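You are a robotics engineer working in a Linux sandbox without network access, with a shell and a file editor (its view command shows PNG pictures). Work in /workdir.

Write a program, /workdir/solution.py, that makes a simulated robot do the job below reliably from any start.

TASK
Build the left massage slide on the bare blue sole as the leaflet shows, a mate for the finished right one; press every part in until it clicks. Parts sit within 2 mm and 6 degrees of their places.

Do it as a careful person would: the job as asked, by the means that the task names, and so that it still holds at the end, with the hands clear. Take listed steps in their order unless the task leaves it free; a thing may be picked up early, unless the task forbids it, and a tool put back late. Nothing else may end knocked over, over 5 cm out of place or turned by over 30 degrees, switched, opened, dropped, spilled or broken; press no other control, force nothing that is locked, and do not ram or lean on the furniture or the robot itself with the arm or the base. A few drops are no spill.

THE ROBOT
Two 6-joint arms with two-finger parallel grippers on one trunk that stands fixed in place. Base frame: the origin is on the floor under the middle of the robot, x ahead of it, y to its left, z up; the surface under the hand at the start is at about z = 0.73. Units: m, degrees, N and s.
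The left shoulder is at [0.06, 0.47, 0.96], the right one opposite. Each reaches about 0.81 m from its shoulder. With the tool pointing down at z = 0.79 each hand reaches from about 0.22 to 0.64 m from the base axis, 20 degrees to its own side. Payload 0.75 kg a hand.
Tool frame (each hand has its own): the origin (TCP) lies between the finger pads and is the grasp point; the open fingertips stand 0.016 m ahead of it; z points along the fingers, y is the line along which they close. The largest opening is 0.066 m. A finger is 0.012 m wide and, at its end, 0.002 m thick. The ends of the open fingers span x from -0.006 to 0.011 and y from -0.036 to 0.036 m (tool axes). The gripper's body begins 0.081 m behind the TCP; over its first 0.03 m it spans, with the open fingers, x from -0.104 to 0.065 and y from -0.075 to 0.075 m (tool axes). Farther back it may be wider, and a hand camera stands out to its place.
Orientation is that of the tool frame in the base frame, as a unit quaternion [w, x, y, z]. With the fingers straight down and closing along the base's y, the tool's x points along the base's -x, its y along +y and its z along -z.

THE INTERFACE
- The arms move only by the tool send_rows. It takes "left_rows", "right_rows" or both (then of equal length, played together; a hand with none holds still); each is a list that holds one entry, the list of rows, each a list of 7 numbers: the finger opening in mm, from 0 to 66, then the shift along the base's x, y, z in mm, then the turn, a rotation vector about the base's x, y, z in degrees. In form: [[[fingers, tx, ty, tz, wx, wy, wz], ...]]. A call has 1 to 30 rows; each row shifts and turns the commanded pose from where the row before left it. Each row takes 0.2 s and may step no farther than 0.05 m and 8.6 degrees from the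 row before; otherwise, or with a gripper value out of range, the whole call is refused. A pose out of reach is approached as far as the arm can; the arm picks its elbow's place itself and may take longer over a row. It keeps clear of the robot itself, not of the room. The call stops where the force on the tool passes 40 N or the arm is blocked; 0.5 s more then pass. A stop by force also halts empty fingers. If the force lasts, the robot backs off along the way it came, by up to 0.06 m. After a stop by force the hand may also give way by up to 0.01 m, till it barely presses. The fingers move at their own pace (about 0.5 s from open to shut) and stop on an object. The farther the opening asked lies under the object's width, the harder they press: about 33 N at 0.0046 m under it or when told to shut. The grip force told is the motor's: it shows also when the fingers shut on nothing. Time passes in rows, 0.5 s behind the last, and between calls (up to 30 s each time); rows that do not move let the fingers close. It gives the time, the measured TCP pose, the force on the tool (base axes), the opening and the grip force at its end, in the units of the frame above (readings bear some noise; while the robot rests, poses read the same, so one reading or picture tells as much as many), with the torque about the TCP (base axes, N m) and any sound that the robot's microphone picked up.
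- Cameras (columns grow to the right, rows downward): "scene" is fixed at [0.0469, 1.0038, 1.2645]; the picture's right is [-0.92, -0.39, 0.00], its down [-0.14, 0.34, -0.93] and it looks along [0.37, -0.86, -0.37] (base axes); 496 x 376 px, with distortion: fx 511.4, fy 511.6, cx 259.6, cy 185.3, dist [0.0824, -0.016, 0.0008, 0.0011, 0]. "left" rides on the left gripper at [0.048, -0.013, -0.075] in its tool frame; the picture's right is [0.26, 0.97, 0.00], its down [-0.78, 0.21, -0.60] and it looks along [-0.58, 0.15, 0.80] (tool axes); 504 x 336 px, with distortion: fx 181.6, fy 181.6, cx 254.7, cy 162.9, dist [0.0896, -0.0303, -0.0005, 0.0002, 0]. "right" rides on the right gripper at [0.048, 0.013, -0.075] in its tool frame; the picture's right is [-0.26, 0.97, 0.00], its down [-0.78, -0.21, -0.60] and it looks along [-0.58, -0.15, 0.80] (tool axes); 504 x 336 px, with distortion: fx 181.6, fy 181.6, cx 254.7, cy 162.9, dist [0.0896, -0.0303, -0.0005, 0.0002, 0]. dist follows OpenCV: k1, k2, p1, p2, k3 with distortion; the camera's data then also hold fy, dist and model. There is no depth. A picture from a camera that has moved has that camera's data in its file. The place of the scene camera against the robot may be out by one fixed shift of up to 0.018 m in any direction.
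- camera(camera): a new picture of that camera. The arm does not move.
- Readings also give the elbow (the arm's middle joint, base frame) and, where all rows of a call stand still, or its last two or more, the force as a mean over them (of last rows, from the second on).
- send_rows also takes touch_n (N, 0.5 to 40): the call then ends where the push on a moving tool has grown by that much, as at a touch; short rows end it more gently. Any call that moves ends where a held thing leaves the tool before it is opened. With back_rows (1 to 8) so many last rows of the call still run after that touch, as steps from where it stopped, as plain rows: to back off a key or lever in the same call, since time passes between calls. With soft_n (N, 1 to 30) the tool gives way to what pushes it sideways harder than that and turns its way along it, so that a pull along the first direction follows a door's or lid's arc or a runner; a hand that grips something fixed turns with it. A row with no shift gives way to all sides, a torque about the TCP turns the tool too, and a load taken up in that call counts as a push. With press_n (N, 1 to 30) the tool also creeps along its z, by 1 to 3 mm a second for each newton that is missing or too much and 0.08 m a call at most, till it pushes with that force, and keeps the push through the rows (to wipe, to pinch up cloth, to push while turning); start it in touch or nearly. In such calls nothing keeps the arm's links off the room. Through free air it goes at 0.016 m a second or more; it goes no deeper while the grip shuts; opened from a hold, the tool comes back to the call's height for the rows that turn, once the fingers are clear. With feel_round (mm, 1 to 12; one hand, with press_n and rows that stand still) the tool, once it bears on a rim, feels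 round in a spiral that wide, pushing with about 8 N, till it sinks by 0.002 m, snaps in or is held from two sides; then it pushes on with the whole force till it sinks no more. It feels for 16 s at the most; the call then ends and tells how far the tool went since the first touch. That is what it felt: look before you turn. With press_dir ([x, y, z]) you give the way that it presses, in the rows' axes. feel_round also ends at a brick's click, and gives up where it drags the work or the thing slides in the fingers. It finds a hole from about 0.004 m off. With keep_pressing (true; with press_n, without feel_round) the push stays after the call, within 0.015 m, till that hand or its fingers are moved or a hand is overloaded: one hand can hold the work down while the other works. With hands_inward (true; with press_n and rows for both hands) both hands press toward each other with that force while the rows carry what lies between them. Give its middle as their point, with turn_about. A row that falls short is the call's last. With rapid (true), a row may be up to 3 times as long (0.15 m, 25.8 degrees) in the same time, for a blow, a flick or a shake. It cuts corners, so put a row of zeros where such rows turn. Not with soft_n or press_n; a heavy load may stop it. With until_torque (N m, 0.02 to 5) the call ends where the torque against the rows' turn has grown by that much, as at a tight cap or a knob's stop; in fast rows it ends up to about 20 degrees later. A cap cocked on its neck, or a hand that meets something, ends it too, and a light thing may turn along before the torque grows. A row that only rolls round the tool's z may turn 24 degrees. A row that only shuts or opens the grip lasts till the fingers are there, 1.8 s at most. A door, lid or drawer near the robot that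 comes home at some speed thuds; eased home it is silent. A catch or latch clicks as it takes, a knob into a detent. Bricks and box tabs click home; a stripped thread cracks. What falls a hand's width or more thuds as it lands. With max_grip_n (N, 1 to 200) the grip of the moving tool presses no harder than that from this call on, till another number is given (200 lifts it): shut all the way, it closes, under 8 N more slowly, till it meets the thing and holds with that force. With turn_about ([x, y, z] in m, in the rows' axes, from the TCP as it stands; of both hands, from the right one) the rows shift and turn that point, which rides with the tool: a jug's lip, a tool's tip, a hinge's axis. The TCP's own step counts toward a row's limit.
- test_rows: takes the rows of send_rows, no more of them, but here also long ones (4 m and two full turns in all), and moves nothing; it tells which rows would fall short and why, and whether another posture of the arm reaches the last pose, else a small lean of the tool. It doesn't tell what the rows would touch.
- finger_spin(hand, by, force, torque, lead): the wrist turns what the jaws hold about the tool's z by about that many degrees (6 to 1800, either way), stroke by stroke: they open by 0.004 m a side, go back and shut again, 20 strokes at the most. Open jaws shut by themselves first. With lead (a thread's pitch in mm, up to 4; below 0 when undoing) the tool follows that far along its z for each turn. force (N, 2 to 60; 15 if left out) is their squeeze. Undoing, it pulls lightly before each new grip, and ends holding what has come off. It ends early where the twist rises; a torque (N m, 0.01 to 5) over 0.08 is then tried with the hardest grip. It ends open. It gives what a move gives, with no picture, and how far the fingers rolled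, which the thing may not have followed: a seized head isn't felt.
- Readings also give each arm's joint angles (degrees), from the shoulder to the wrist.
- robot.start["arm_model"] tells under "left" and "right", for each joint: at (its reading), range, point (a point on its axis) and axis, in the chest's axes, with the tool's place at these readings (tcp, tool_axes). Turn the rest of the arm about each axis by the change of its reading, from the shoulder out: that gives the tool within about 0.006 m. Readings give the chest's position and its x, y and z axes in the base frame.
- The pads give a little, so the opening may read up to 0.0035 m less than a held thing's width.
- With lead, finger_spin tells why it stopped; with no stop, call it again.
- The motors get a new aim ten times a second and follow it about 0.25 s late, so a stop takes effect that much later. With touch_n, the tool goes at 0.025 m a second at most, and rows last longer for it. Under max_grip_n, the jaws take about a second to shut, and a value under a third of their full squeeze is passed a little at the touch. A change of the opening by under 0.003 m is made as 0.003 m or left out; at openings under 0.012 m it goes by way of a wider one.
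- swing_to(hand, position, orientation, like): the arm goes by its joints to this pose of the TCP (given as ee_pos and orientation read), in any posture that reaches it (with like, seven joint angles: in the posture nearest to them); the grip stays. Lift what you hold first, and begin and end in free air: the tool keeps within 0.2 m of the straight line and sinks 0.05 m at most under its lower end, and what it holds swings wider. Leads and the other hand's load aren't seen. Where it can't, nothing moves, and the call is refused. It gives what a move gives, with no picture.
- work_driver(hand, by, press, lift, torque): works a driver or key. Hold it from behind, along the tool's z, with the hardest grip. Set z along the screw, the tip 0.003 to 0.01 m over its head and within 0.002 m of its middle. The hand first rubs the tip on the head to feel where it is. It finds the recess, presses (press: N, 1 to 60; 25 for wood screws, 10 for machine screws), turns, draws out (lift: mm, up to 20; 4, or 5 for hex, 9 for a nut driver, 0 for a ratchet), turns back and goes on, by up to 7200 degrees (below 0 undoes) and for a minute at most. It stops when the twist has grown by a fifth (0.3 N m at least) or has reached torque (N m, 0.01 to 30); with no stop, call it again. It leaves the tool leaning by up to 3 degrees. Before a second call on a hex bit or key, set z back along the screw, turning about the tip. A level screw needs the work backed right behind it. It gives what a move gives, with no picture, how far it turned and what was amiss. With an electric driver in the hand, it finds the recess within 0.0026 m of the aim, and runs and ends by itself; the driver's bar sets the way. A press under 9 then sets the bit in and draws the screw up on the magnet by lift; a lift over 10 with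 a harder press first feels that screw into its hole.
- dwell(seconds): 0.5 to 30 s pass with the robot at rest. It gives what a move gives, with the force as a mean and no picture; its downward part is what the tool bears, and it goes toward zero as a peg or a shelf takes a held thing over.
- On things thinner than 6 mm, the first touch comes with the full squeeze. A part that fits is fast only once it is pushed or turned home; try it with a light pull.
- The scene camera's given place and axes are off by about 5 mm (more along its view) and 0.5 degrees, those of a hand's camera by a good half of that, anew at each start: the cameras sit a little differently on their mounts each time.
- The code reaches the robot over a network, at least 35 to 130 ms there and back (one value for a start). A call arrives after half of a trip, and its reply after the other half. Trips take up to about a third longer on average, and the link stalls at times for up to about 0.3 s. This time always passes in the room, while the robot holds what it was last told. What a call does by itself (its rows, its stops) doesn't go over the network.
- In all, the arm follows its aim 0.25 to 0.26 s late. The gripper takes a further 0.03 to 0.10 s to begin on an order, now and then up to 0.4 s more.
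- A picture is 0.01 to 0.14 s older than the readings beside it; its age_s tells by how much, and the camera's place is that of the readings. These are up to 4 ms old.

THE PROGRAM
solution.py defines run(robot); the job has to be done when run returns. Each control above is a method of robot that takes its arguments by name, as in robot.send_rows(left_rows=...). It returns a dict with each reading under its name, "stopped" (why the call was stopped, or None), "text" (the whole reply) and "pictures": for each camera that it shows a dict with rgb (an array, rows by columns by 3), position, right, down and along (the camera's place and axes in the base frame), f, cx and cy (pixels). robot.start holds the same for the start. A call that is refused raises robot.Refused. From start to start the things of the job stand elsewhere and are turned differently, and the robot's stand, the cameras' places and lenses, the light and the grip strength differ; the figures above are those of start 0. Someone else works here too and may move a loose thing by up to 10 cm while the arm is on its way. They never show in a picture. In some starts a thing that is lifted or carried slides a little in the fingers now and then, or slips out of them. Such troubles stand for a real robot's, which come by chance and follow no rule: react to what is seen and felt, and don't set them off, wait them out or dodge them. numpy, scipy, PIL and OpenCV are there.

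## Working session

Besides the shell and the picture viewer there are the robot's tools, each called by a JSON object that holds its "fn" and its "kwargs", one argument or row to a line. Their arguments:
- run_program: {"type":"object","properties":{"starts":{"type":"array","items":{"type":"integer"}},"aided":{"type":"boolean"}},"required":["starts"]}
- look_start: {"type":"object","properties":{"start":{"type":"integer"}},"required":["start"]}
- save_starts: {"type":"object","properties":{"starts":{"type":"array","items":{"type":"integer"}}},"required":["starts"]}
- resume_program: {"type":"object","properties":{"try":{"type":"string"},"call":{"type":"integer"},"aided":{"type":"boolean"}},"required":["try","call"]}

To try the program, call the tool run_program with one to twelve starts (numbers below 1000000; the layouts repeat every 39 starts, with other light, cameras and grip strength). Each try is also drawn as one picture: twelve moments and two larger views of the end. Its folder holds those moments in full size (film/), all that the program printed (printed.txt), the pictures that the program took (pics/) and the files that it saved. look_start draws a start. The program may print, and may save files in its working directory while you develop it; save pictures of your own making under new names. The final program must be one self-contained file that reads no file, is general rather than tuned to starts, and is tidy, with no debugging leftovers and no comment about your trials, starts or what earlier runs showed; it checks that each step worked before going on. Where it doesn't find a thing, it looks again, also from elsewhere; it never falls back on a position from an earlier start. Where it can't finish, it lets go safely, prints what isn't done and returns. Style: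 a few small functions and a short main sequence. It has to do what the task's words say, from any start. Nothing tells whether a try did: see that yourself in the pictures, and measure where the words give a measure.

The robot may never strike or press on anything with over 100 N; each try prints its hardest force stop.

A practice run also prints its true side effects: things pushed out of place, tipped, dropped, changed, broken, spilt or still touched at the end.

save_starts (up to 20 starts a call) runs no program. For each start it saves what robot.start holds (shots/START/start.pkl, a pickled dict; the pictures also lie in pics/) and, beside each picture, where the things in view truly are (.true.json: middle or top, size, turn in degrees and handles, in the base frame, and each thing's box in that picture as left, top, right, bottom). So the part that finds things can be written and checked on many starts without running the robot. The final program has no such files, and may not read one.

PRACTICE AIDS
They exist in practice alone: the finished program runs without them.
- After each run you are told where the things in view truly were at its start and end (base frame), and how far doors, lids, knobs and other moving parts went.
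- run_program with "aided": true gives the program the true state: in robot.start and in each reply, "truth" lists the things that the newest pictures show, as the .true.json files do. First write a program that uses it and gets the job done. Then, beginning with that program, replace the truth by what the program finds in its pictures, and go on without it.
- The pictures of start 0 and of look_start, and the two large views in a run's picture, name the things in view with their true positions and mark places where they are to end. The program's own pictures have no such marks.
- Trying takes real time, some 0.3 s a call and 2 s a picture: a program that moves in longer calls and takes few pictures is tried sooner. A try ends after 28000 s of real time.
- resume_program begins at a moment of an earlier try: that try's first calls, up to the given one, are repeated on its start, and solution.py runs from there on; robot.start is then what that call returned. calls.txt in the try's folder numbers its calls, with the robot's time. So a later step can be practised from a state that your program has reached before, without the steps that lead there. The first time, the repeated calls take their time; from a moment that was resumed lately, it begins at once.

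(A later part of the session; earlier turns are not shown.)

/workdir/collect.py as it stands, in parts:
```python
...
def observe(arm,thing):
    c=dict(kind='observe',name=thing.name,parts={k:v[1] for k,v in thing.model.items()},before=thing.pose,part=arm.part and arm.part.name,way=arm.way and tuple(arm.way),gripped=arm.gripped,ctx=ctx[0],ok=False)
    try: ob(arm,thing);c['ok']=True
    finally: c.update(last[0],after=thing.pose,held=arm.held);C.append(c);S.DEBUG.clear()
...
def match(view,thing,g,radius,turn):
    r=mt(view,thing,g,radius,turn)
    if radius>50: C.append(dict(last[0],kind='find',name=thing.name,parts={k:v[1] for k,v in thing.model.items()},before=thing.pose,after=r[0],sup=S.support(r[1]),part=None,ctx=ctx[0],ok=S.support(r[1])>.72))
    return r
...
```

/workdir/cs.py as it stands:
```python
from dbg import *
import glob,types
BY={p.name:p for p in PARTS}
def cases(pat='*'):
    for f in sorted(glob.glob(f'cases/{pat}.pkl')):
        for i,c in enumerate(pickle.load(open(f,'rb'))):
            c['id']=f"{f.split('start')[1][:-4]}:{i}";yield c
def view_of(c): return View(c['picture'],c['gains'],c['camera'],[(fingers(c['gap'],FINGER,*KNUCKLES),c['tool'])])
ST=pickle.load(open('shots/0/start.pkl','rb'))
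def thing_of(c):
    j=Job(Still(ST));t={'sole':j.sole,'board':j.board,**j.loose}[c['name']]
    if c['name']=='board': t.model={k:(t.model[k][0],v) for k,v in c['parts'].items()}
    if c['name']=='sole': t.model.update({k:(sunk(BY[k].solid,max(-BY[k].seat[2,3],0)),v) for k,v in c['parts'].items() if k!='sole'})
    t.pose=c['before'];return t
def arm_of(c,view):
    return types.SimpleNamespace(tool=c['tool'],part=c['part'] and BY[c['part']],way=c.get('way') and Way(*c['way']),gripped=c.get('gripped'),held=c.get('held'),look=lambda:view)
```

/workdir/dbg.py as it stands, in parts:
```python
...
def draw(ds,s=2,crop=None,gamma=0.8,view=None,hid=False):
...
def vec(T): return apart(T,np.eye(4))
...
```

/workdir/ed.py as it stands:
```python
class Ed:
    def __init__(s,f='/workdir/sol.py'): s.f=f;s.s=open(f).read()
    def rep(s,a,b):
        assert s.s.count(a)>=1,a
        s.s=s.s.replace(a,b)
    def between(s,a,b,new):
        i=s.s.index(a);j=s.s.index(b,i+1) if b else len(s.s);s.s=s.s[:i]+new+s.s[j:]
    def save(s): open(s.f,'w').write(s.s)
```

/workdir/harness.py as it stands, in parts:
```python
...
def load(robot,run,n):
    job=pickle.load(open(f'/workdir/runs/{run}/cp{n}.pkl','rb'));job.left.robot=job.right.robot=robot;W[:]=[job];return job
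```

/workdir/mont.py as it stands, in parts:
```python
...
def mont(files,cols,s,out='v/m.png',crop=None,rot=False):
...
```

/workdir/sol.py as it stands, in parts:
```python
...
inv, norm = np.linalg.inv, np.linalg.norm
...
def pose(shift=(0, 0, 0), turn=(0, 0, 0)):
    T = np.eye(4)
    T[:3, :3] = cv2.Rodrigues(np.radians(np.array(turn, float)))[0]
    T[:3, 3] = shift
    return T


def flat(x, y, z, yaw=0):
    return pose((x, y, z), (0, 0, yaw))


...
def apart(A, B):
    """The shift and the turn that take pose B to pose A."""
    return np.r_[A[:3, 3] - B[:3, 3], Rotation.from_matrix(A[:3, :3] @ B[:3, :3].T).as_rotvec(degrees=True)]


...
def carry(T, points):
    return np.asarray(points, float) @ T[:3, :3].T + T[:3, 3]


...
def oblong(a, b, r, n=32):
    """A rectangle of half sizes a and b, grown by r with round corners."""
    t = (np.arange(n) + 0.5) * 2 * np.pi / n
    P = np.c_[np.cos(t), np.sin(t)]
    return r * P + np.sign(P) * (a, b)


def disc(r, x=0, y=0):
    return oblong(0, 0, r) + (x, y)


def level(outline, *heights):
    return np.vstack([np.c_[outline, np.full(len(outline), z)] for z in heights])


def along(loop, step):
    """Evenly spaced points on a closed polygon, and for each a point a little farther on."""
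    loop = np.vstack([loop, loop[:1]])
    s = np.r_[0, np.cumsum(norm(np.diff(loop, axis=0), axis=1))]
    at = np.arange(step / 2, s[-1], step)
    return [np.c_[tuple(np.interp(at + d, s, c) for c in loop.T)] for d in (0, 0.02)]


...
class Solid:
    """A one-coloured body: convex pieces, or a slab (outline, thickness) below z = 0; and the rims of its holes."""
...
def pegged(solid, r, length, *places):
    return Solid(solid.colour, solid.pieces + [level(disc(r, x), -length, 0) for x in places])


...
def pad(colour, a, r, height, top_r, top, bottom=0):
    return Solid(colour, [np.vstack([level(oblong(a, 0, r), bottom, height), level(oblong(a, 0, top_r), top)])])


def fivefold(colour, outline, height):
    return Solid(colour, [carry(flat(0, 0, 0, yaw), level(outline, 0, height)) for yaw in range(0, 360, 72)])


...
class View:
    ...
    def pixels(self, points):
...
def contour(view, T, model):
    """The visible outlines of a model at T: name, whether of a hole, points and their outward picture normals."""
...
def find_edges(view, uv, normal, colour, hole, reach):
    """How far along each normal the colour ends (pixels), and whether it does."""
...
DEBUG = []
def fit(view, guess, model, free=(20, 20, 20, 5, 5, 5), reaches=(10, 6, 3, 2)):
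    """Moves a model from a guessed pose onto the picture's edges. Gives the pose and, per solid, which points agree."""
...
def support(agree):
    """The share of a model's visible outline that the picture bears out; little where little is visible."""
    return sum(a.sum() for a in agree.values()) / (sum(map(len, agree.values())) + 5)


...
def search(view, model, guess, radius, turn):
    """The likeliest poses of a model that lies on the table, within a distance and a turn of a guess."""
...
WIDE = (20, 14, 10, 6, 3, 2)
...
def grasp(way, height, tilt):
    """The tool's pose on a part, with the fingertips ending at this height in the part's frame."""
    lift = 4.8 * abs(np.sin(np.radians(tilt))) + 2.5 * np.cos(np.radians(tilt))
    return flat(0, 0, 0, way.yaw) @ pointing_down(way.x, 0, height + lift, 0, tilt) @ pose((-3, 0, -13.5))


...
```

View /workdir/v/m.png

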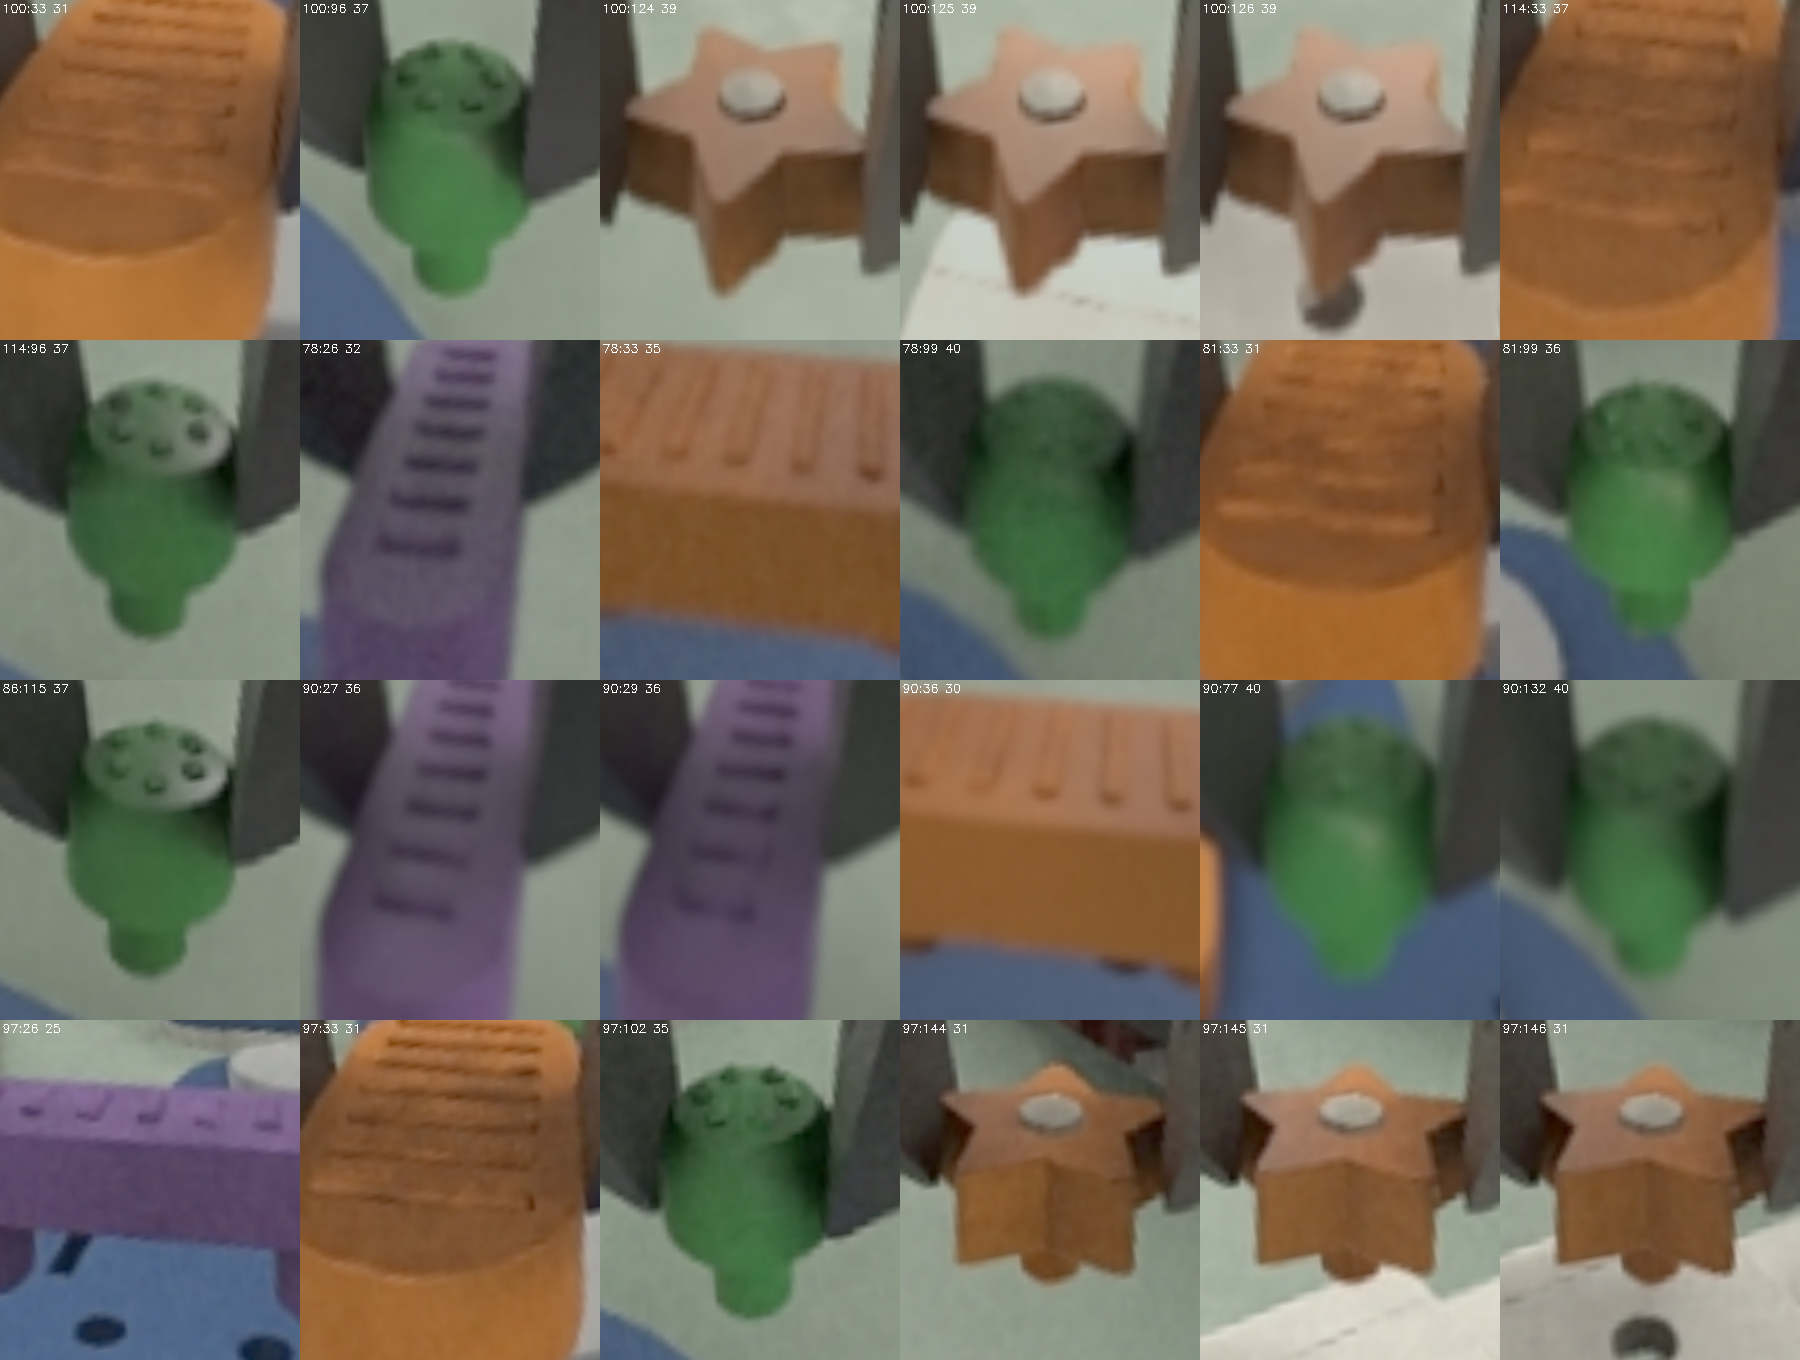

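```bash
cd /workdir && cat > p2.py <<'EOF'
from cs import *
import sys
kind=sys.argv[1]
D=[];seen={}
for c in cases():
    if c['kind']=='observe' and c['part'] and kind in c['part']:
        key=(c['id'].split(':')[0],c['part']);seen[key]=seen.get(key,0)+1
        if seen[key] not in ((3,) if kind=='stud' else (1,2,3)): continue
        v=view_of(c);col=BY[c['part']].solid.colour;v.share={col:(v.share[col]+(v.share['wood'] if col=='orange' else 0)).copy()};v.lens={k:x for k,x in v.lens.items() if k!='rgb'}
        pinch=flat(*carry(inv(c['gripped']),(3,0,10)),c['way'][0])
        D.append((v,c['tool']@c['gripped']@pinch,pinch,col,c['way'][3]))
def peg(r,L,cr,cl,x=0): return np.vstack([level(disc(r,x),0,cl-L),level(disc(r-cr,x),-L)])
def make(p,col):
    if kind=='stud': return Solid(col,pad(col,0,*p[:4]).pieces+[peg(*p[4:])])
    if kind=='ridge': return Solid(col,pad(col,*p[:5]).pieces+[peg(*p[5:],x) for x in(-16,16)])
    if kind=='arch': return Solid(col,pad(col,*p[:5]).pieces+[peg(*p[5:],x) for x in(-14,14)])
    if kind=='star': return Solid(col,fivefold(col,np.array([[-p[0],0],[-p[1],p[2]],[3.7,0],[-p[1],-p[2]]]),p[3]).pieces+[peg(*p[4:])])
    if kind=='flower': return Solid(col,fivefold(col,np.r_[disc(p[0],-p[1]),[[0,3],[0,-3]]],p[2]).pieces+[peg(*p[3:])])
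P=dict(stud=[8.35,7.6,7.3,9.4,4,8.6,.01,1.5],ridge=[18.25,7.45,8.4,6.2,9.4,4,8.6,.01,1.5],arch=[14,12.8,10.6,11,11,4,8.6,.01,1.5],star=[12.4,6,4.35,8.3,3,6.6,.01,1.5],flower=[4.7,7.07,8,3,6.6,.01,1.5])[kind]
def cost(p,show=False):
    out=[];ds=[];S={col:make(p,col) for col in {d[3] for d in D}}
    for v,g,pinch,col,sw in D:
        free=np.array((1.5,.6,1.5,.5,1.2,sw));T,a=fit(v,g,{'it':(S[col],inv(pinch))},free,(4,2));d=sol.DEBUG.pop();e=vec(inv(g)@T)
        out.append((np.mean(np.minimum(d['r'][d['seen']]**2,2))+.05*np.sum((e/free)**2),support(a)));ds.append(e)
    if show: print(np.array(p),'cost',np.mean(out,0),'slip mean',np.mean(ds,0),'sd',np.std(ds,0),flush=True)
    return np.mean(out,0)[0]
p=np.array(P,float);best=cost(p,True)
for step in .4,.2,.1:
    for i in range(len(p)):
        for s in step,-step:
            ok=False
            while True:
                q=p.copy();q[i]+=s
                if q[i]<0: break
                c=cost(q)
                if c<best-.001: p,best,ok=q,c,True
                else: break
            if ok: break
    cost(p,True)
EOF
export OMP_NUM_THREADS=1 OPENBLAS_NUM_THREADS=1; (python p2.py stud; python p2.py flower) > a.txt 2>&1 & (for k in ridge arch star; do python p2.py $k; done) > b.txt 2>&1; wait; cat a.txt b.txt
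```

```text
[8.35 7.6  7.3  9.4  4.   8.6  0.01 1.5 ] cost [0.26 0.8 ] slip mean [-0.    0.    0.04  0.01 -0.23 -0.  ] sd [0.35 0.25 0.47 0.05 0.3  0.02]
[8.75 7.6  6.9  9.4  4.   8.6  0.01 1.5 ] cost [0.23 0.8 ] slip mean [ 0.31 -0.01  0.01  0.01 -0.07 -0.  ] sd [0.3  0.25 0.45 0.05 0.29 0.03]
[8.75 7.6  6.9  9.4  4.   8.8  0.01 1.5 ] cost [0.23 0.81] slip mean [ 0.37  0.01 -0.03  0.01 -0.13 -0.  ] sd [0.31 0.24 0.45 0.05 0.33 0.03]
[8.75 7.6  6.9  9.4  4.   8.8  0.01 1.5 ] cost [0.23 0.81] slip mean [ 0.37  0.01 -0.03  0.01 -0.13 -0.  ] sd [0.31 0.24 0.45 0.05 0.33 0.03]
[4.7  7.07 8.   3.   6.6  0.01 1.5 ] cost [0.13 0.89] slip mean [ 0.35 -0.17 -0.2  -0.04  0.06  0.51] sd [0.33 0.35 0.26 0.05 0.18 0.87]
[4.7  7.07 8.   3.4  6.6  0.01 1.5 ] cost [0.13 0.89] slip mean [ 0.36 -0.17 -0.21 -0.04  0.03  0.49] sd [0.33 0.35 0.26 0.05 0.17 0.83]
[4.7  7.07 7.8  3.4  6.6  0.01 1.5 ] cost [0.12 0.9 ] slip mean [ 0.18 -0.21  0.09 -0.04 -0.1   0.52] sd [0.32 0.34 0.25 0.04 0.17 0.81]
[4.7  7.07 7.8  3.4  6.6  0.01 1.5 ] cost [0.12 0.9 ] slip mean [ 0.18 -0.21  0.09 -0.04 -0.1   0.52] sd [0.32 0.34 0.25 0.04 0.17 0.81]
[18.25  7.45  8.4   6.2   9.4   4.    8.6   0.01  1.5 ] cost [0.29 0.8 ] slip mean [ 0.18 -0.21 -0.19  0.   -0.27  0.13] sd [0.55 0.19 0.51 0.06 0.2  0.21]
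[19.05  7.45  8.4   6.2   9.4   4.    8.6   0.01  1.5 ] cost [0.21 0.83] slip mean [ 0.83 -0.17 -0.41 -0.    0.32  0.21] sd [0.65 0.19 0.35 0.06 0.36 0.19]
[19.05  7.45  8.4   6.2   9.2   3.8   8.6   0.01  1.5 ] cost [0.21 0.83] slip mean [ 0.67 -0.2  -0.33 -0.02  0.3   0.2 ] sd [0.73 0.19 0.41 0.07 0.36 0.17]
[18.85  7.45  8.4   6.2   9.1   3.8   8.6   0.01  1.5 ] cost [0.19 0.83] slip mean [ 0.48 -0.21 -0.24 -0.01  0.06  0.16] sd [0.72 0.18 0.43 0.08 0.36 0.19]
[14.   12.8  10.6  11.   11.    4.    8.6   0.01  1.5 ] cost [0.15 0.92] slip mean [-0.25 -0.04  0.25  0.   -0.06  0.5 ] sd [0.52 0.18 0.43 0.09 0.31 1.06]
[14.4  12.8  10.2  11.4  11.    3.6   8.6   0.01  1.5 ] cost [0.11 0.94] slip mean [-0.07 -0.01  0.32 -0.03 -0.14  0.6 ] sd [0.42 0.2  0.44 0.09 0.59 0.99]
[14.2  13.   10.2  11.6  11.    3.6   8.6   0.21  1.5 ] cost [0.09 0.95] slip mean [ 0.27  0.04  0.07 -0.02 -0.14  0.5 ] sd [0.42 0.18 0.29 0.09 0.27 1.  ]
[14.   13.   10.3  11.6  11.    3.6   8.6   0.21  1.5 ] cost [0.08 0.95] slip mean [ 0.07  0.02  0.14 -0.01 -0.21  0.43] sd [0.44 0.18 0.25 0.08 0.25 1.04]
[12.4   6.    4.35  8.3   3.    6.6   0.01  1.5 ] cost [0.37 0.8 ] slip mean [-0.12  0.13  0.09 -0.04 -0.08 -0.09] sd [0.3  0.19 0.25 0.09 0.17 1.29]
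[12.8   5.6   4.35  7.9   2.6   6.6   0.01  1.5 ] cost [0.27 0.86] slip mean [-0.46  0.04  0.55 -0.02 -0.34  0.19] sd [0.4  0.26 0.32 0.09 0.25 1.58]
[12.8   5.8   4.35  8.1   2.4   6.6   0.01  1.5 ] cost [0.25 0.85] slip mean [-0.14  0.09  0.18 -0.03 -0.11  0.19] sd [0.37 0.22 0.33 0.09 0.17 1.6 ]
[12.9   5.8   4.45  8.1   2.4   6.6   0.01  1.5 ] cost [0.24 0.86] slip mean [ 0.11  0.12 -0.03 -0.02 -0.03  0.24] sd [0.38 0.22 0.38 0.09 0.16 1.67]
```

```bash
cd /workdir && python - <<'EOF'
import json,glob
f=sorted(glob.glob('shots/0/pics/*.true.json'))
seen=set()
for g in f:
    d=json.load(open(g))
    for t in (d if isinstance(d,list) else d.get('things',d)):
        if t['name'] not in seen: seen.add(t['name']);print({k:v for k,v in t.items() if k!='box'})
EOF
cat > p3.py <<'EOF'
from cs import *
D=[];k=0
for c in cases():
    if c['kind']=='observe' and c['name']=='board' and c['ok'] and sum('stud' in p for p in c['parts'])>3:
        k+=1
        if k%7: continue
        v=view_of(c);v.share={col:v.share[col].copy() for col in('red','yellow','green')};v.lens={k:x for k,x in v.lens.items() if k!='rgb'}
        D.append((v,c['after'],{p:T for p,T in c['parts'].items() if 'stud' in p}))
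print(len(D))
def cost(p,show=False):
    out=[];S={col:Solid(col,[np.vstack([level(disc(p[0]),0),level(disc(p[1]),p[2]),level(disc(p[3]),p[4])])]) for col in('red','yellow','green')};ds=[]
    for v,g,parts in D:
        T,a=fit(v,g,{n:(S[n.split()[0]],T) for n,T in parts.items()},(.5,.5,.5,.3,.3,.3),(2,))
        if a: d=sol.DEBUG.pop();out.append((np.mean(np.minimum(d['r'][d['seen']]**2,2)),support(a)));ds.append(vec(inv(g)@T))
    if show: print(np.array(p),np.mean(out,0),np.mean(ds,0),flush=True)
    return np.mean(out,0)[0]
p=np.array([8.35,8.35,7.6,7.3,9.4]);best=cost(p,True)
for step in .4,.4,.2,.1:
    for i in range(len(p)):
        for s in step,-step:
            ok=False
            while True:
                q=p.copy();q[i]+=s;c=cost(q)
                if c<best-.0005: p,best,ok=q,c,True
                else: break
            if ok: break
    cost(p,True)
EOF
python p3.py
```

```text
{'name': 'bare blue sole', 'centre': [0.451, -0.105, 0.74], 'size': [0.11, 0.262, 0.02], 'yaw': 177.0, 'tilt': 0, 'foot_top_z': [0.73, 0.75]}
{'name': 'heel cushion', 'centre': [0.657, -0.356, 0.74], 'size': [0.048, 0.048, 0.02], 'yaw': 167.0, 'tilt': 0, 'foot_top_z': [0.73, 0.75]}
{'name': 'arch pad', 'centre': [0.683, 0.246, 0.743], 'size': [0.026, 0.054, 0.021], 'yaw': 173.0, 'tilt': 0, 'foot_top_z': [0.733, 0.754]}
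{'name': 'toe ridge', 'centre': [0.655, 0.129, 0.742], 'size': [0.052, 0.015, 0.019], 'yaw': 173.0, 'tilt': 0, 'foot_top_z': [0.733, 0.752]}
{'name': 'red massage stud', 'centre': [0.536, 0.283, 0.743], 'size': [0.017, 0.017, 0.02], 'yaw': 173.0, 'tilt': 0, 'foot_top_z': [0.733, 0.753]}
{'name': 'yellow massage stud', 'centre': [0.586, 0.278, 0.743], 'size': [0.017, 0.017, 0.02], 'yaw': 173.0, 'tilt': 0, 'foot_top_z': [0.733, 0.753]}
{'name': 'green massage stud', 'centre': [0.636, 0.272, 0.743], 'size': [0.017, 0.017, 0.02], 'yaw': 173.0, 'tilt': 0, 'foot_top_z': [0.733, 0.753]}
{'name': 'low slide strap', 'centre': [0.42, -0.356, 0.756], 'size': [0.098, 0.034, 0.053], 'yaw': -169.0, 'tilt': 0, 'foot_top_z': [0.73, 0.783]}
{'name': 'tall slide strap', 'centre': [0.558, -0.387, 0.764], 'size': [0.086, 0.034, 0.068], 'yaw': -178.0, 'tilt': 0, 'foot_top_z': [0.73, 0.798]}
{'name': 'flower charm', 'centre': [0.519, 0.134, 0.742], 'size': [0.023, 0.023, 0.015], 'yaw': 173.0, 'tilt': 0, 'foot_top_z': [0.735, 0.75]}
36
[8.35 8.35 7.6  7.3  9.4 ] [0.11 0.95] [-0.01 -0.02  0.03  0.    0.02  0.01]
[8.35 8.35 7.6  7.3  9.4 ] [0.11 0.95] [-0.01 -0.02  0.03  0.    0.02  0.01]
[8.35 8.35 7.6  7.3  9.4 ] [0.11 0.95] [-0.01 -0.02  0.03  0.    0.02  0.01]
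[8.35 8.35 7.6  7.5  9.4 ] [0.11 0.95] [-0.01 -0.02 -0.06  0.    0.03  0.01]
[8.35 8.45 7.4  7.5  9.4 ] [0.11 0.95] [ 0.   -0.01 -0.08  0.    0.03  0.01]
```

```bash
cd /workdir && cat > p4.py <<'EOF'
from cs import *
import re
W={}
for c in cases():
    if c['part']: W[c['id'].split(':')[0],c['part']]=c['way'][0]
R=[]
for f in sorted(glob.glob('runs/027*/log.txt')):
    s=f.split('start')[1].split('/')[0];name=None;slid=False
    for l in open(f):
        if l.startswith('plan'): name=re.match(r'plan (.*) w',l)[1];slid=False;tilt=int(re.search(r'tilt (\d+)',l)[1])
        if 'SLID' in l: slid=True
        if ' rel ' in l: yaw=float(l.split(' rel ')[1].split()[5])
        if l.startswith('    nudge') and 'tcp' not in l and 'stud' in name:
            P=np.array([[float(x) for x in re.findall(r'-?[\d.]+',e)[:4]] for e in l[10:].split('|')])
            ok=P[-1,2]<5.5;Rz=flat(0,0,0,-(yaw+W[s,name]))
            if ok: i=np.argmax(P[:,2]<6.5);p=(P[i-1]+P[i])/2 if P[i-1,2]>8.5 else P[i-1]
            else: p=P[-1]
            R.append((int(s),ok,slid,tilt,*carry(Rz,p[:3]),p[3]))
R=np.array(R)
for s in np.unique(R[:,0]):
    r=R[(R[:,0]==s)&(R[:,1]>0)&(R[:,2]==0)];f=R[(R[:,0]==s)&(R[:,1]==0)]
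    print(s,len(r),r[:,4:6].mean(0),r[:,4:6].std(0),'fails',f[:,[2,4,5,6]].round(1).tolist())
r=R[(R[:,1]>0)&(R[:,2]==0)];print(r[:,4:6].mean(0),r[:,4:6].std(0));r=R[(R[:,1]>0)&(R[:,2]==1)];print(r[:,4:6].mean(0),r[:,4:6].std(0))
EOF
python p4.py
```

```text
78.0 7 [0.71 0.09] [0.89 0.34] fails [[0.0, 1.3, -0.7, 7.8], [0.0, -0.5, -0.0, 5.5]]
81.0 5 [ 0.41 -0.43] [0.75 0.28] fails [[0.0, 0.8, -0.7, 7.9], [0.0, 1.1, 0.2, 5.5]]
86.0 6 [-0.11 -0.31] [0.63 0.43] fails [[0.0, 0.7, -0.2, 7.5], [0.0, 2.0, -0.3, 8.1], [0.0, 1.5, 0.8, 8.7], [0.0, 0.6, 0.0, 9.2], [0.0, 0.4, -0.2, 9.1], [0.0, 2.5, 0.2, 10.2], [0.0, -2.5, 0.7, 5.5]]
90.0 5 [0.34 0.38] [1.15 0.57] fails [[0.0, -0.1, 0.9, 5.5], [0.0, 0.5, 0.1, 8.3], [1.0, 1.8, -0.1, 7.7], [0.0, 0.4, 0.6, 8.1], [1.0, 0.9, -0.5, 6.5], [1.0, 1.4, 0.3, 6.4], [1.0, 0.0, -1.5, 6.8], [1.0, 0.2, 0.9, 6.3], [1.0, 0.8, -1.2, 6.2], [0.0, 1.0, -0.3, 6.9], [0.0, 0.8, 0.1, 7.0], [0.0, 1.4, -0.0, 8.2]]
97.0 6 [ 0.38 -0.35] [0.27 0.18] fails [[1.0, 0.2, 0.1, 8.2], [1.0, 1.0, -0.0, 7.8]]
98.0 5 [ 0.01 -0.46] [0.25 0.39] fails []
100.0 7 [ 0.18 -0.05] [0.75 0.24] fails []
114.0 9 [0.13 0.14] [0.77 0.22] fails [[0.0, 0.7, -0.5, 7.1]]
[ 0.26 -0.1 ] [0.78 0.43]
[0.8  0.03] [0.98 0.54]
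```

```bash
cd /workdir && cat > p5.py <<'EOF'
from cs import *
seen=set();R={}
for c in cases():
    if c['part'] and (c['id'].split(':')[0],c['part']) not in seen:
        seen.add((c['id'].split(':')[0],c['part']));p=BY[c['part']];w=Way(*c['way'])
        G=inv(flat(0,0,0,w.yaw))@inv(c['gripped']);tilt=np.degrees(np.arctan2(G[0,2],-G[2,2]))
        N=inv(flat(0,0,0,w.yaw))@grasp(w,p.height,round(tilt/5)*5)
        e=carry(G,(3,0,13.5))-carry(N,(3,0,13.5));k=c['part'].split()[1] if 'stud' in c['part'] else c['part']
        R.setdefault(k,[]).append((*e,tilt,apart(G,N)[5]))
for k,r in R.items():
    r=np.array(r);print(k,'mean',r.mean(0),'sd',r.std(0),'min',r.min(0),'max',r.max(0))
print(np.array(R['star']));print(np.array(R['flower']))
EOF
python p5.py
```

```text
heel cushion mean [-1.01  0.57  1.87 16.97 -0.31] sd [1.16 0.27 0.96 3.94 0.78] min [-2.83  0.26 -0.03 11.28 -1.83] max [ 0.39  1.01  3.05 22.72  0.72]
toe ridge mean [ 0.03 -0.35  0.05 27.6  -0.14] sd [0.83 0.19 1.22 8.14 0.3 ] min [-1.56 -0.56 -1.8  10.54 -0.62] max [ 0.86  0.09  1.83 40.21  0.4 ]
arch pad mean [-0.46 -0.04 -0.71 32.67  0.12] sd [0.83 0.2  0.75 3.69 0.44] min [-2.16 -0.35 -1.85 24.88 -0.47] max [ 0.75  0.31  0.33 35.57  0.94]
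stud mean [-0.34  0.01 -0.47 17.67  0.01] sd [0.83 0.49 0.78 7.68 0.28] min [ -2.79  -1.18  -2.1  -10.26  -0.9 ] max [ 1.79  0.97  1.63 30.42  0.71]
low strap mean [-0.51 -0.06 -0.4  -0.86  0.11] sd [1.01 0.16 0.51 3.23 0.13] min [-2.3  -0.32 -1.37 -5.81 -0.11] max [1.21 0.25 0.11 5.51 0.3 ]
tall strap mean [-0.48 -0.17 -0.51  2.82 -0.1 ] sd [1.38 0.22 0.49 2.43 0.25] min [-2.02 -0.46 -1.43 -0.52 -0.54] max [2.34 0.28 0.3  5.27 0.14]
flower mean [-0.02 -0.18 -1.53 15.13  0.25] sd [1.46 0.43 1.07 4.26 0.28] min [-1.41 -0.75 -3.16 10.27 -0.28] max [ 3.4   0.47  0.12 21.15  0.58]
star mean [-1.15  0.34 -0.48 23.79  0.09] sd [1.14 0.67 0.79 4.8  0.27] min [-3.01 -0.32 -1.43 19.56 -0.31] max [ 0.18  1.87  1.26 34.74  0.63]
[[-2.19 -0.32 -0.26 25.3  -0.02]
 [-0.4   0.35 -1.43 19.63 -0.02]
 [-0.01 -0.18  1.26 19.56  0.3 ]
 [-0.3   0.83 -0.68 20.12  0.08]
 [-2.4  -0.1  -0.09 25.22  0.63]
 [-1.06  0.01 -0.84 25.01 -0.31]
 [-3.01  0.21 -0.47 34.74 -0.11]
 [ 0.18  1.87 -1.29 20.71  0.2 ]]
[[-0.86 -0.44 -1.1  14.77 -0.02]
 [-0.63  0.2  -1.03 10.27  0.39]
 [ 0.39 -0.49  0.12 10.34  0.16]
 [-1.41 -0.75 -0.92 14.57  0.58]
 [ 0.67  0.39 -3.16 20.14  0.49]
 [-1.3  -0.45 -0.93 19.17  0.15]
 [ 3.4   0.47 -2.94 21.15  0.5 ]
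 [-0.38 -0.38 -2.31 10.6  -0.28]]
```

```bash
cd /workdir && cat > e3.py <<'EOF'
from ed import Ed
e=Ed()
e.rep("pegged(pad(colour, 0, 8.35, 7.6, 7.3, 9.4), 4, 8.6, 0)","pegged(pad(colour, 0, 8.5, 7.4, 7.2, 9.4), 3.9, 8.7, 0)")
e.rep("pegged(pad('purple', 18.25, 7.45, 8.4, 6.2, 9.4), 4, 8.6, -16, 16)","pegged(pad('purple', 18.6, 7.45, 8.4, 6.2, 9.2), 3.8, 8.7, -16, 16)")
e.rep("pegged(pad('orange', 14, 12.8, 10.6, 11, 11), 4, 8.6, -14, 14)","pegged(pad('orange', 14, 12.9, 10.4, 11.5, 11), 3.8, 8.7, -14, 14)")
e.rep("np.array([[-12.4, 0], [-6, 4.35], [3.7, 0], [-6, -4.35]]), 8.3), 3, 6.6, 0)","np.array([[-12.7, 0], [-5.9, 4.4], [3.7, 0], [-5.9, -4.4]]), 8.1), 2.8, 6.6, 0)")
e.rep("[[0, 3], [0, -3]]], 8), 3, 6.6, 0)","[[0, 3], [0, -3]]], 7.9), 2.8, 6.6, 0)")
e.rep("BOARD = Solid('wood', slab=(along(oblong(95, 95, 5) + (25, -25), 2)[0], 12))\n",
"""BOARD = Solid('wood', slab=(along(oblong(95, 95, 5) + (25, -25), 2)[0], 12),
              holes=[level(disc(4.4, *hole), 0) for hole in [*product((-50, 0, 50), repeat=2), (69, -90), (101, -90), (100, 16), (100, 44)]]
              + [level(disc(3.4, x, -100), 0) for x in (-50, 0)])
""")
e.rep("orange=[(185, 104, 41), (114, 59, 18), (140, 80, 52)]","orange=[(185, 104, 41), (114, 59, 18), (140, 80, 52), (185, 125, 95)]")
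e.save()
EOF
python e3.py; cat > p6.py <<'EOF'
from cs import *
k=0;S=[];ims=[]
for c in cases():
    if c['kind']=='observe' and c['name']=='board' and c['ok']:
        k+=1
        if k%5: continue
        v=view_of(c);t=thing_of(c);T,a=fit(v,c['before'],t.model,(20,20,10,4,4,5),WIDE);d=sol.DEBUG[-1];sol.DEBUG.clear()
        h=(abs(d['points'][:,2])<.01)&(abs(d['points'][:,0]-25)<90)&(abs(d['points'][:,1]+25)<90)&(np.concatenate([[n]*len(x) for n,x in a.items()])=='board' if 0 else True)
        rest=BY[c['ctx']].rest
        S.append((support(a),*vec(inv(c['after']@rest)@T@rest)))
        if len(S)%6==0: ims.append(draw(d,s=2,crop=(60,0,460,220)))
S=np.array(S);print(len(S),S.mean(0),S.std(0),np.sort(S[:,0])[:8]);mont(ims[:8],2,1)
EOF
python p6.py
```

```text
85 [ 0.91  0.06  0.01 -0.03  0.01  0.    0.  ] [0.07 0.24 0.28 0.34 0.09 0.11 0.07] [0.68 0.71 0.72 0.74 0.77 0.78 0.78 0.79]
```

View /workdir/v/m.png

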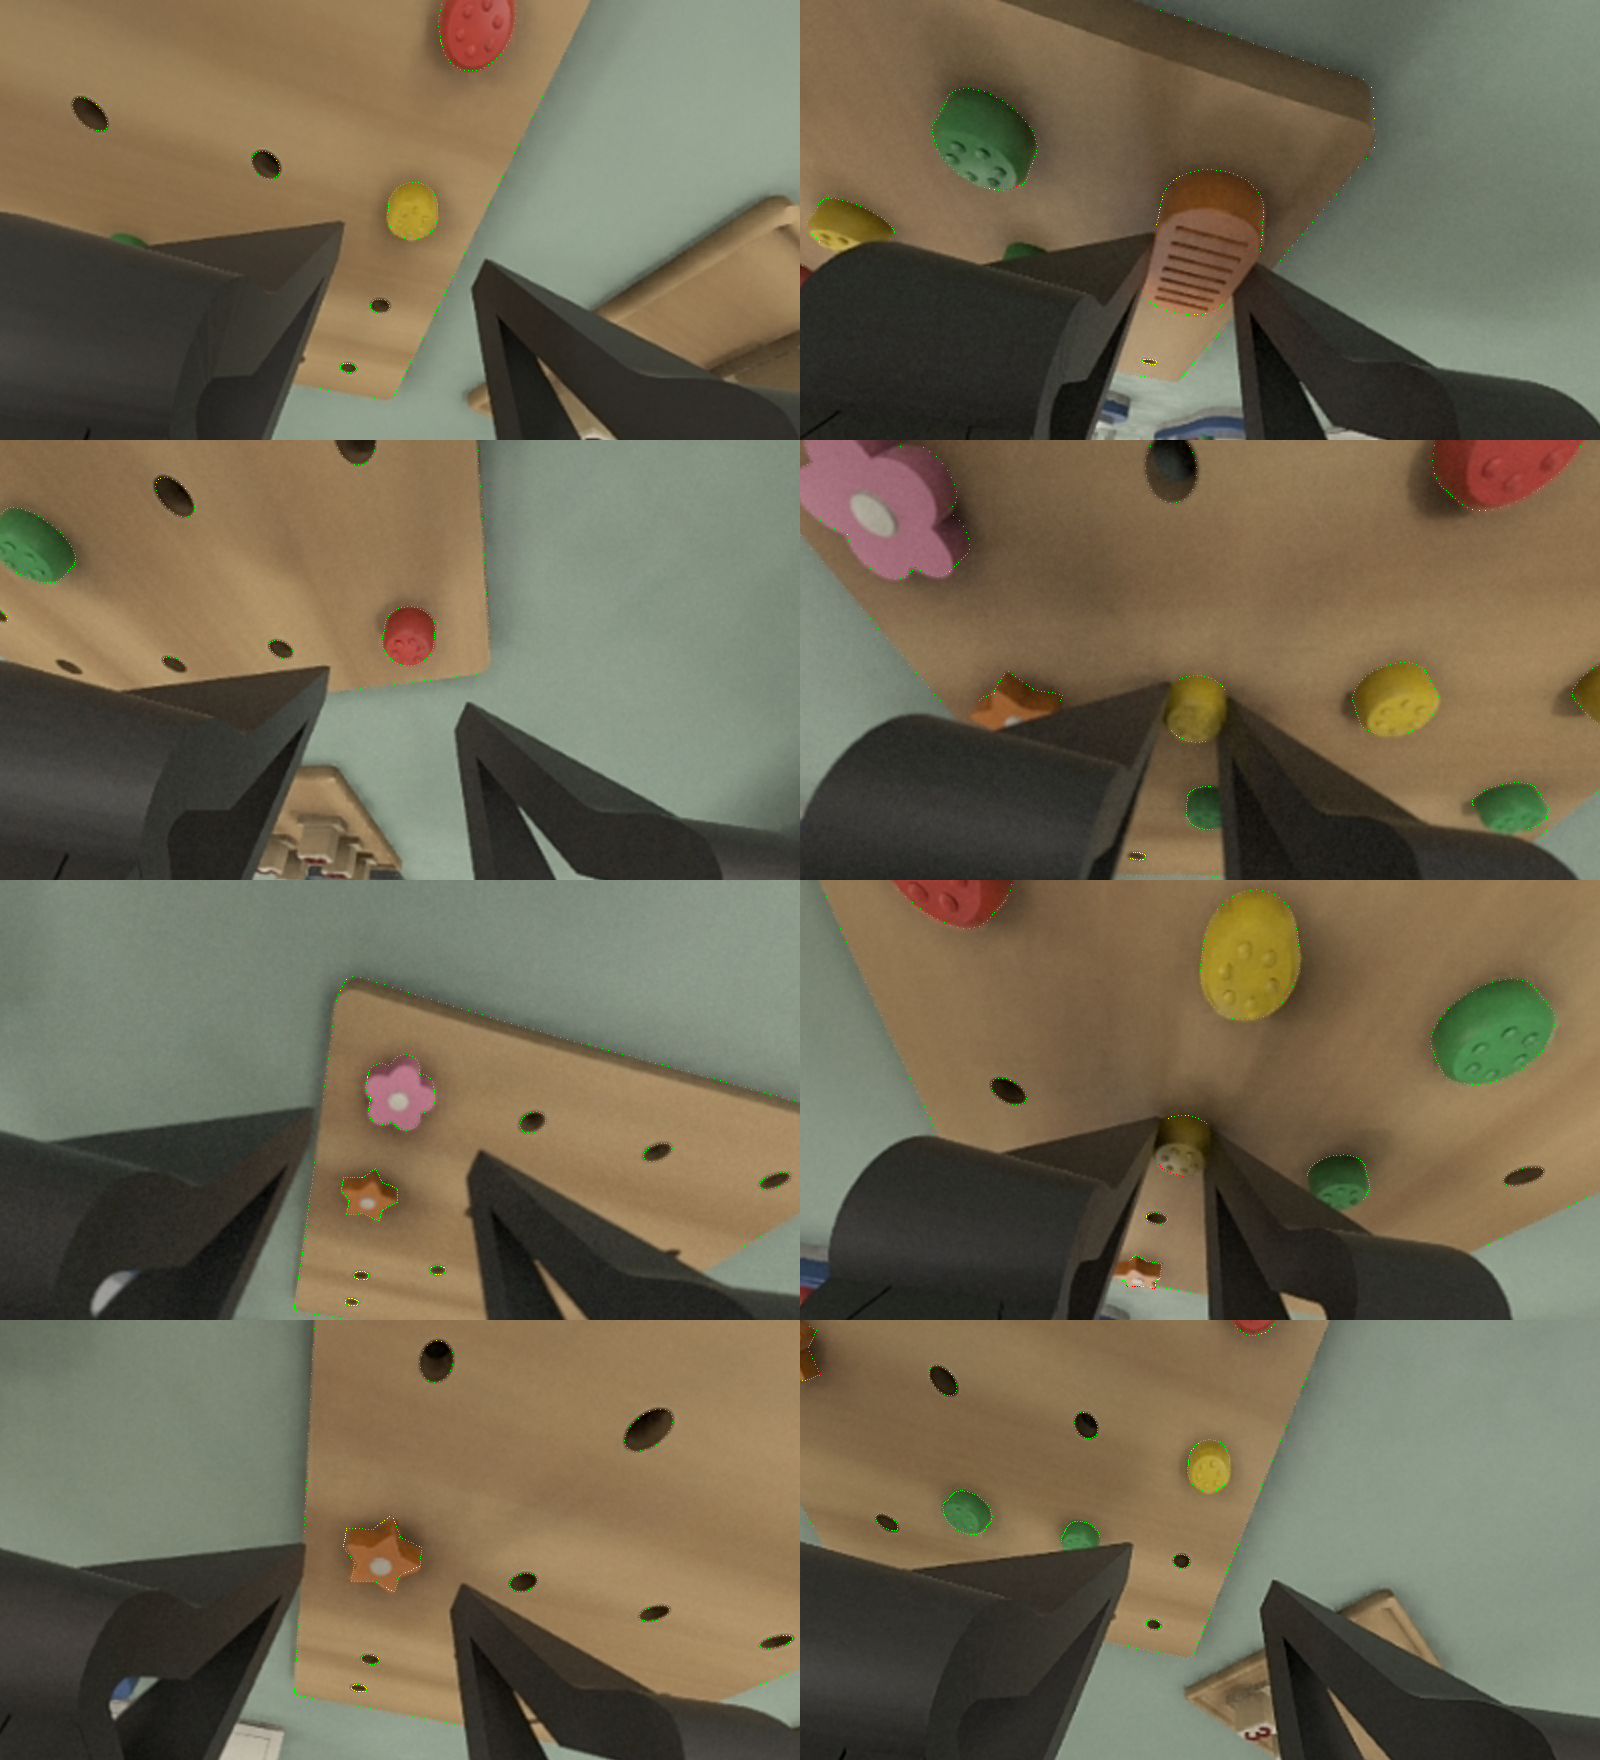

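```bash
cd /workdir && cat > p7.py <<'EOF'
from cs import *
C=np.array([h.mean(0) for h in BOARD.holes]);A={i:[] for i in range(len(C))};k=0
for c in cases():
    if c['kind']=='observe' and c['name']=='board' and c['ok']:
        k+=1
        if k%3: continue
        v=view_of(c);t=thing_of(c);T,a=fit(v,c['after'],t.model,(20,20,10,4,4,5),(3,2));sol.DEBUG.clear()
        for name,hole,P,N in contour(v,T,t.model):
            if hole and name=='board':
                i=norm(C-P.mean(0),axis=1).argmin();uv=v.pixels(carry(T,P));o,s=find_edges(v,uv,N,'wood',1,3)
                rad=(P-C[i])/norm(P-C[i],axis=1)[:,None]
                J=np.array([((v.pixels(carry(T,P+d))-uv)*N).sum(1) for d in (np.array([1,0,0]),np.array([0,1,0]),rad)]).T
                A[i].append((np.c_[J,np.ones(len(J)),o][s],len(s)))
for i,a in A.items():
    M=np.vstack([x[0] for x in a]);x=np.linalg.lstsq(M[:,:3],M[:,4],rcond=None)[0]
    print(C[i],len(M),round(len(M)/sum(x[1] for x in a),2),x,np.std(M[:,:3]@x-M[:,4]).round(2),np.linalg.lstsq(M[:,:4],M[:,4],rcond=None)[0])
EOF
python p7.py
```

```text
[-50. -50.   0.] 1106 0.96 [-0.01 -0.01 -0.06] 0.63 [ 0.   -0.01  0.3   0.78]
[-50.  -0.   0.] 1068 0.99 [-0.06 -0.03 -0.07] 0.55 [-0.05 -0.02  0.27  0.71]
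[-50.  50.   0.] 364 1.0 [-0.01 -0.   -0.23] 0.67 [ 0.   -0.01  0.46  0.93]
[ -0. -50.   0.] 1423 0.97 [ 0.01  0.   -0.06] 0.56 [0.01 0.01 0.27 0.62]
[-0. -0.  0.] 1134 0.96 [ 0.   -0.06 -0.07] 0.66 [-0.01 -0.04  0.33  0.81]
[-0. 50.  0.] 619 0.92 [-0.05  0.04 -0.18] 0.73 [-0.05  0.03  0.36  0.89]
[ 50. -50.   0.] 665 0.97 [ 0.01 -0.08 -0.32] 0.94 [ 0.08 -0.03  0.62  1.22]
[50. -0.  0.] 309 0.87 [ 0.06  0.01 -0.5 ] 1.11 [ 0.11 -0.06  1.08  1.7 ]
[50. 50.  0.] 899 0.95 [-0.    0.01 -0.15] 0.72 [ 0.01 -0.02  0.44  0.96]
[ 69. -90.   0.] 1758 1.0 [-0.03  0.06 -0.46] 0.99 [0.01 0.01 0.91 1.52]
[101. -90.   0.] 1916 0.99 [ 0.11  0.03 -0.76] 1.11 [0.11 0.   1.23 1.89]
[100.  16.   0.] 1653 1.0 [ 0.11 -0.   -0.35] 0.96 [ 0.1  -0.05  0.81  1.46]
[100.  44.   0.] 1718 0.99 [ 0.02  0.05 -0.41] 0.99 [0.06 0.02 0.76 1.41]
[ -50. -100.    0.] 168 1.0 [0.02 0.01 0.01] 0.44 [0.04 0.02 0.26 0.73]Traceback (most recent call last):
  File "/workdir/p7.py", line 15, in <module>
    M=np.vstack([x[0] for x in a]);x=np.linalg.lstsq(M[:,:3],M[:,4],rcond=None)[0]
    return _nx.concatenate(arrs, 0, dtype=dtype, casting=casting)
           ~~~~~~~~~~~~~~~^^^^^^^^^^^^^^^^^^^^^^^^^^^^^^^^^^^^^^^
ValueError: need at least one array to concatenate
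```

```bash
cd /workdir && cat > e4.py <<'EOF'
from ed import Ed
e=Ed()
e.rep("np.array([[-1, 0, 1]]) if hole","np.array([FADES[colour]]) if hole")
e.rep("OVEREXPOSED = 252, 254, 242\n","OVEREXPOSED = 252, 254, 242\nFADES = dict(blue=(-1, 0, 1), wood=(1, 0, -1), pale=(1, 1, 1))    # the mix of red, green and blue that drops in a hole\n")
e.save()
EOF
python e4.py; sed -i 's/^    M=np.vstack/    if not a: continue\n    M=np.vstack/' p7.py; python p7.py; python p6.py
```

```text
[-50. -50.   0.] 1107 0.96 [-0.05 -0.    0.03] 0.31 [-0.05 -0.    0.17  0.3 ]
[-50.  -0.   0.] 1067 0.99 [-0.07 -0.01  0.02] 0.3 [-0.07 -0.    0.18  0.34]
[-50.  50.   0.] 364 1.0 [-0.01 -0.01 -0.07] 0.19 [-0.01 -0.01  0.03  0.14]
[ -0. -50.   0.] 1430 0.97 [-0.03  0.01  0.02] 0.38 [-0.03  0.01  0.21  0.35]
[-0. -0.  0.] 1142 0.96 [-0.03 -0.05  0.03] 0.37 [-0.03 -0.05  0.17  0.29]
[-0. 50.  0.] 626 0.93 [-0.05  0.02 -0.02] 0.35 [-0.05  0.02  0.09  0.18]
[ 50. -50.   0.] 670 0.97 [-0.08 -0.01 -0.06] 0.29 [-0.07 -0.01  0.09  0.19]
[50. -0.  0.] 312 0.88 [-0.07 -0.02 -0.  ] 0.35 [-0.07 -0.03  0.07  0.08]
[50. 50.  0.] 902 0.95 [-0.02  0.02 -0.01] 0.34 [-0.02  0.02  0.14  0.24]
[ 69. -90.   0.] 1762 0.99 [-0.08  0.03 -0.09] 0.34 [-0.08  0.03 -0.05  0.04]
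[101. -90.   0.] 1909 0.99 [-0.03 -0.02 -0.07] 0.29 [-0.03 -0.01 -0.15 -0.08]
[100.  16.   0.] 1651 1.0 [ 0.02 -0.01 -0.03] 0.29 [ 0.02 -0.02  0.05  0.1 ]
[100.  44.   0.] 1724 0.99 [-0.02  0.02 -0.05] 0.29 [-0.02  0.02  0.02  0.08]
[ -50. -100.    0.] 168 1.0 [ 0.02 -0.    0.06] 0.24 [0.03 0.   0.2  0.4 ]
85 [ 0.95  0.06  0.01 -0.05  0.01 -0.    0.  ] [0.05 0.25 0.29 0.35 0.1  0.11 0.08] [0.75 0.81 0.82 0.82 0.85 0.86 0.89 0.89]
```

```bash
cd /workdir && cat > p8.py <<'EOF'
from cs import *
import sys,time
rng=np.random.default_rng(int(sys.argv[1]));prev=None;n=0;out={}
for c in cases(sys.argv[2] if len(sys.argv)>2 else '*'):
    if c['kind']!='observe': continue
    first=(c['name'],c['ctx'])!=prev;prev=(c['name'],c['ctx'])
    if not(first and c['ok']) or rng.random()>(.5 if c['name'] in('board','sole') else 1): continue
    v=view_of(c);t=thing_of(c);a=arm_of(c,v)
    r=rng.uniform(15,40);h=rng.uniform(0,7);at=c['after']@(BY[c['ctx']].seat if c['part'] else BY[c['ctx']].rest if c['name']=='board' else np.eye(4))
    t.pose=pose(at[:3,3]+(r*np.cos(h),r*np.sin(h),rng.uniform(-10,10)),(*rng.uniform(-4,4,2),rng.uniform(-8,8)))@pose(-at[:3,3])@c['after']
    t0=time.time()
    try: observe(a,t);e=vec(inv(at)@t.pose@inv(c['after'])@at);res='ok' if norm(e[:3])<3 else 'WRONG'
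    except Trouble: res='lost'
    if res!='ok': print(c['id'],c['name'],c['ctx'],round(r),res,e if res=='WRONG' else '',flush=True)
    sol.DEBUG.clear();out.setdefault(c['name'],[]).append((res=='ok',res=='WRONG',time.time()-t0))
for k,o in out.items(): print(k,len(o),np.mean(o,0))
EOF
export OMP_NUM_THREADS=1 OPENBLAS_NUM_THREADS=1; python p8.py 0 '*start[18]*' > a.txt 2>&1 & python p8.py 0 '*start[79]*' > b.txt 2>&1; wait; cat a.txt b.txt
```

```text
heel cushion 4 [1.   0.   0.07]
board 22 [1.   0.   0.33]
sole 33 [1.   0.   0.72]
low strap 4 [1.   0.   0.54]
tall strap 4 [1.   0.   0.37]
heel cushion 4 [1.   0.   0.04]
board 23 [1.   0.   0.34]
sole 32 [1.   0.   0.66]
low strap 4 [1.  0.  0.6]
tall strap 4 [1.   0.   0.51]
```

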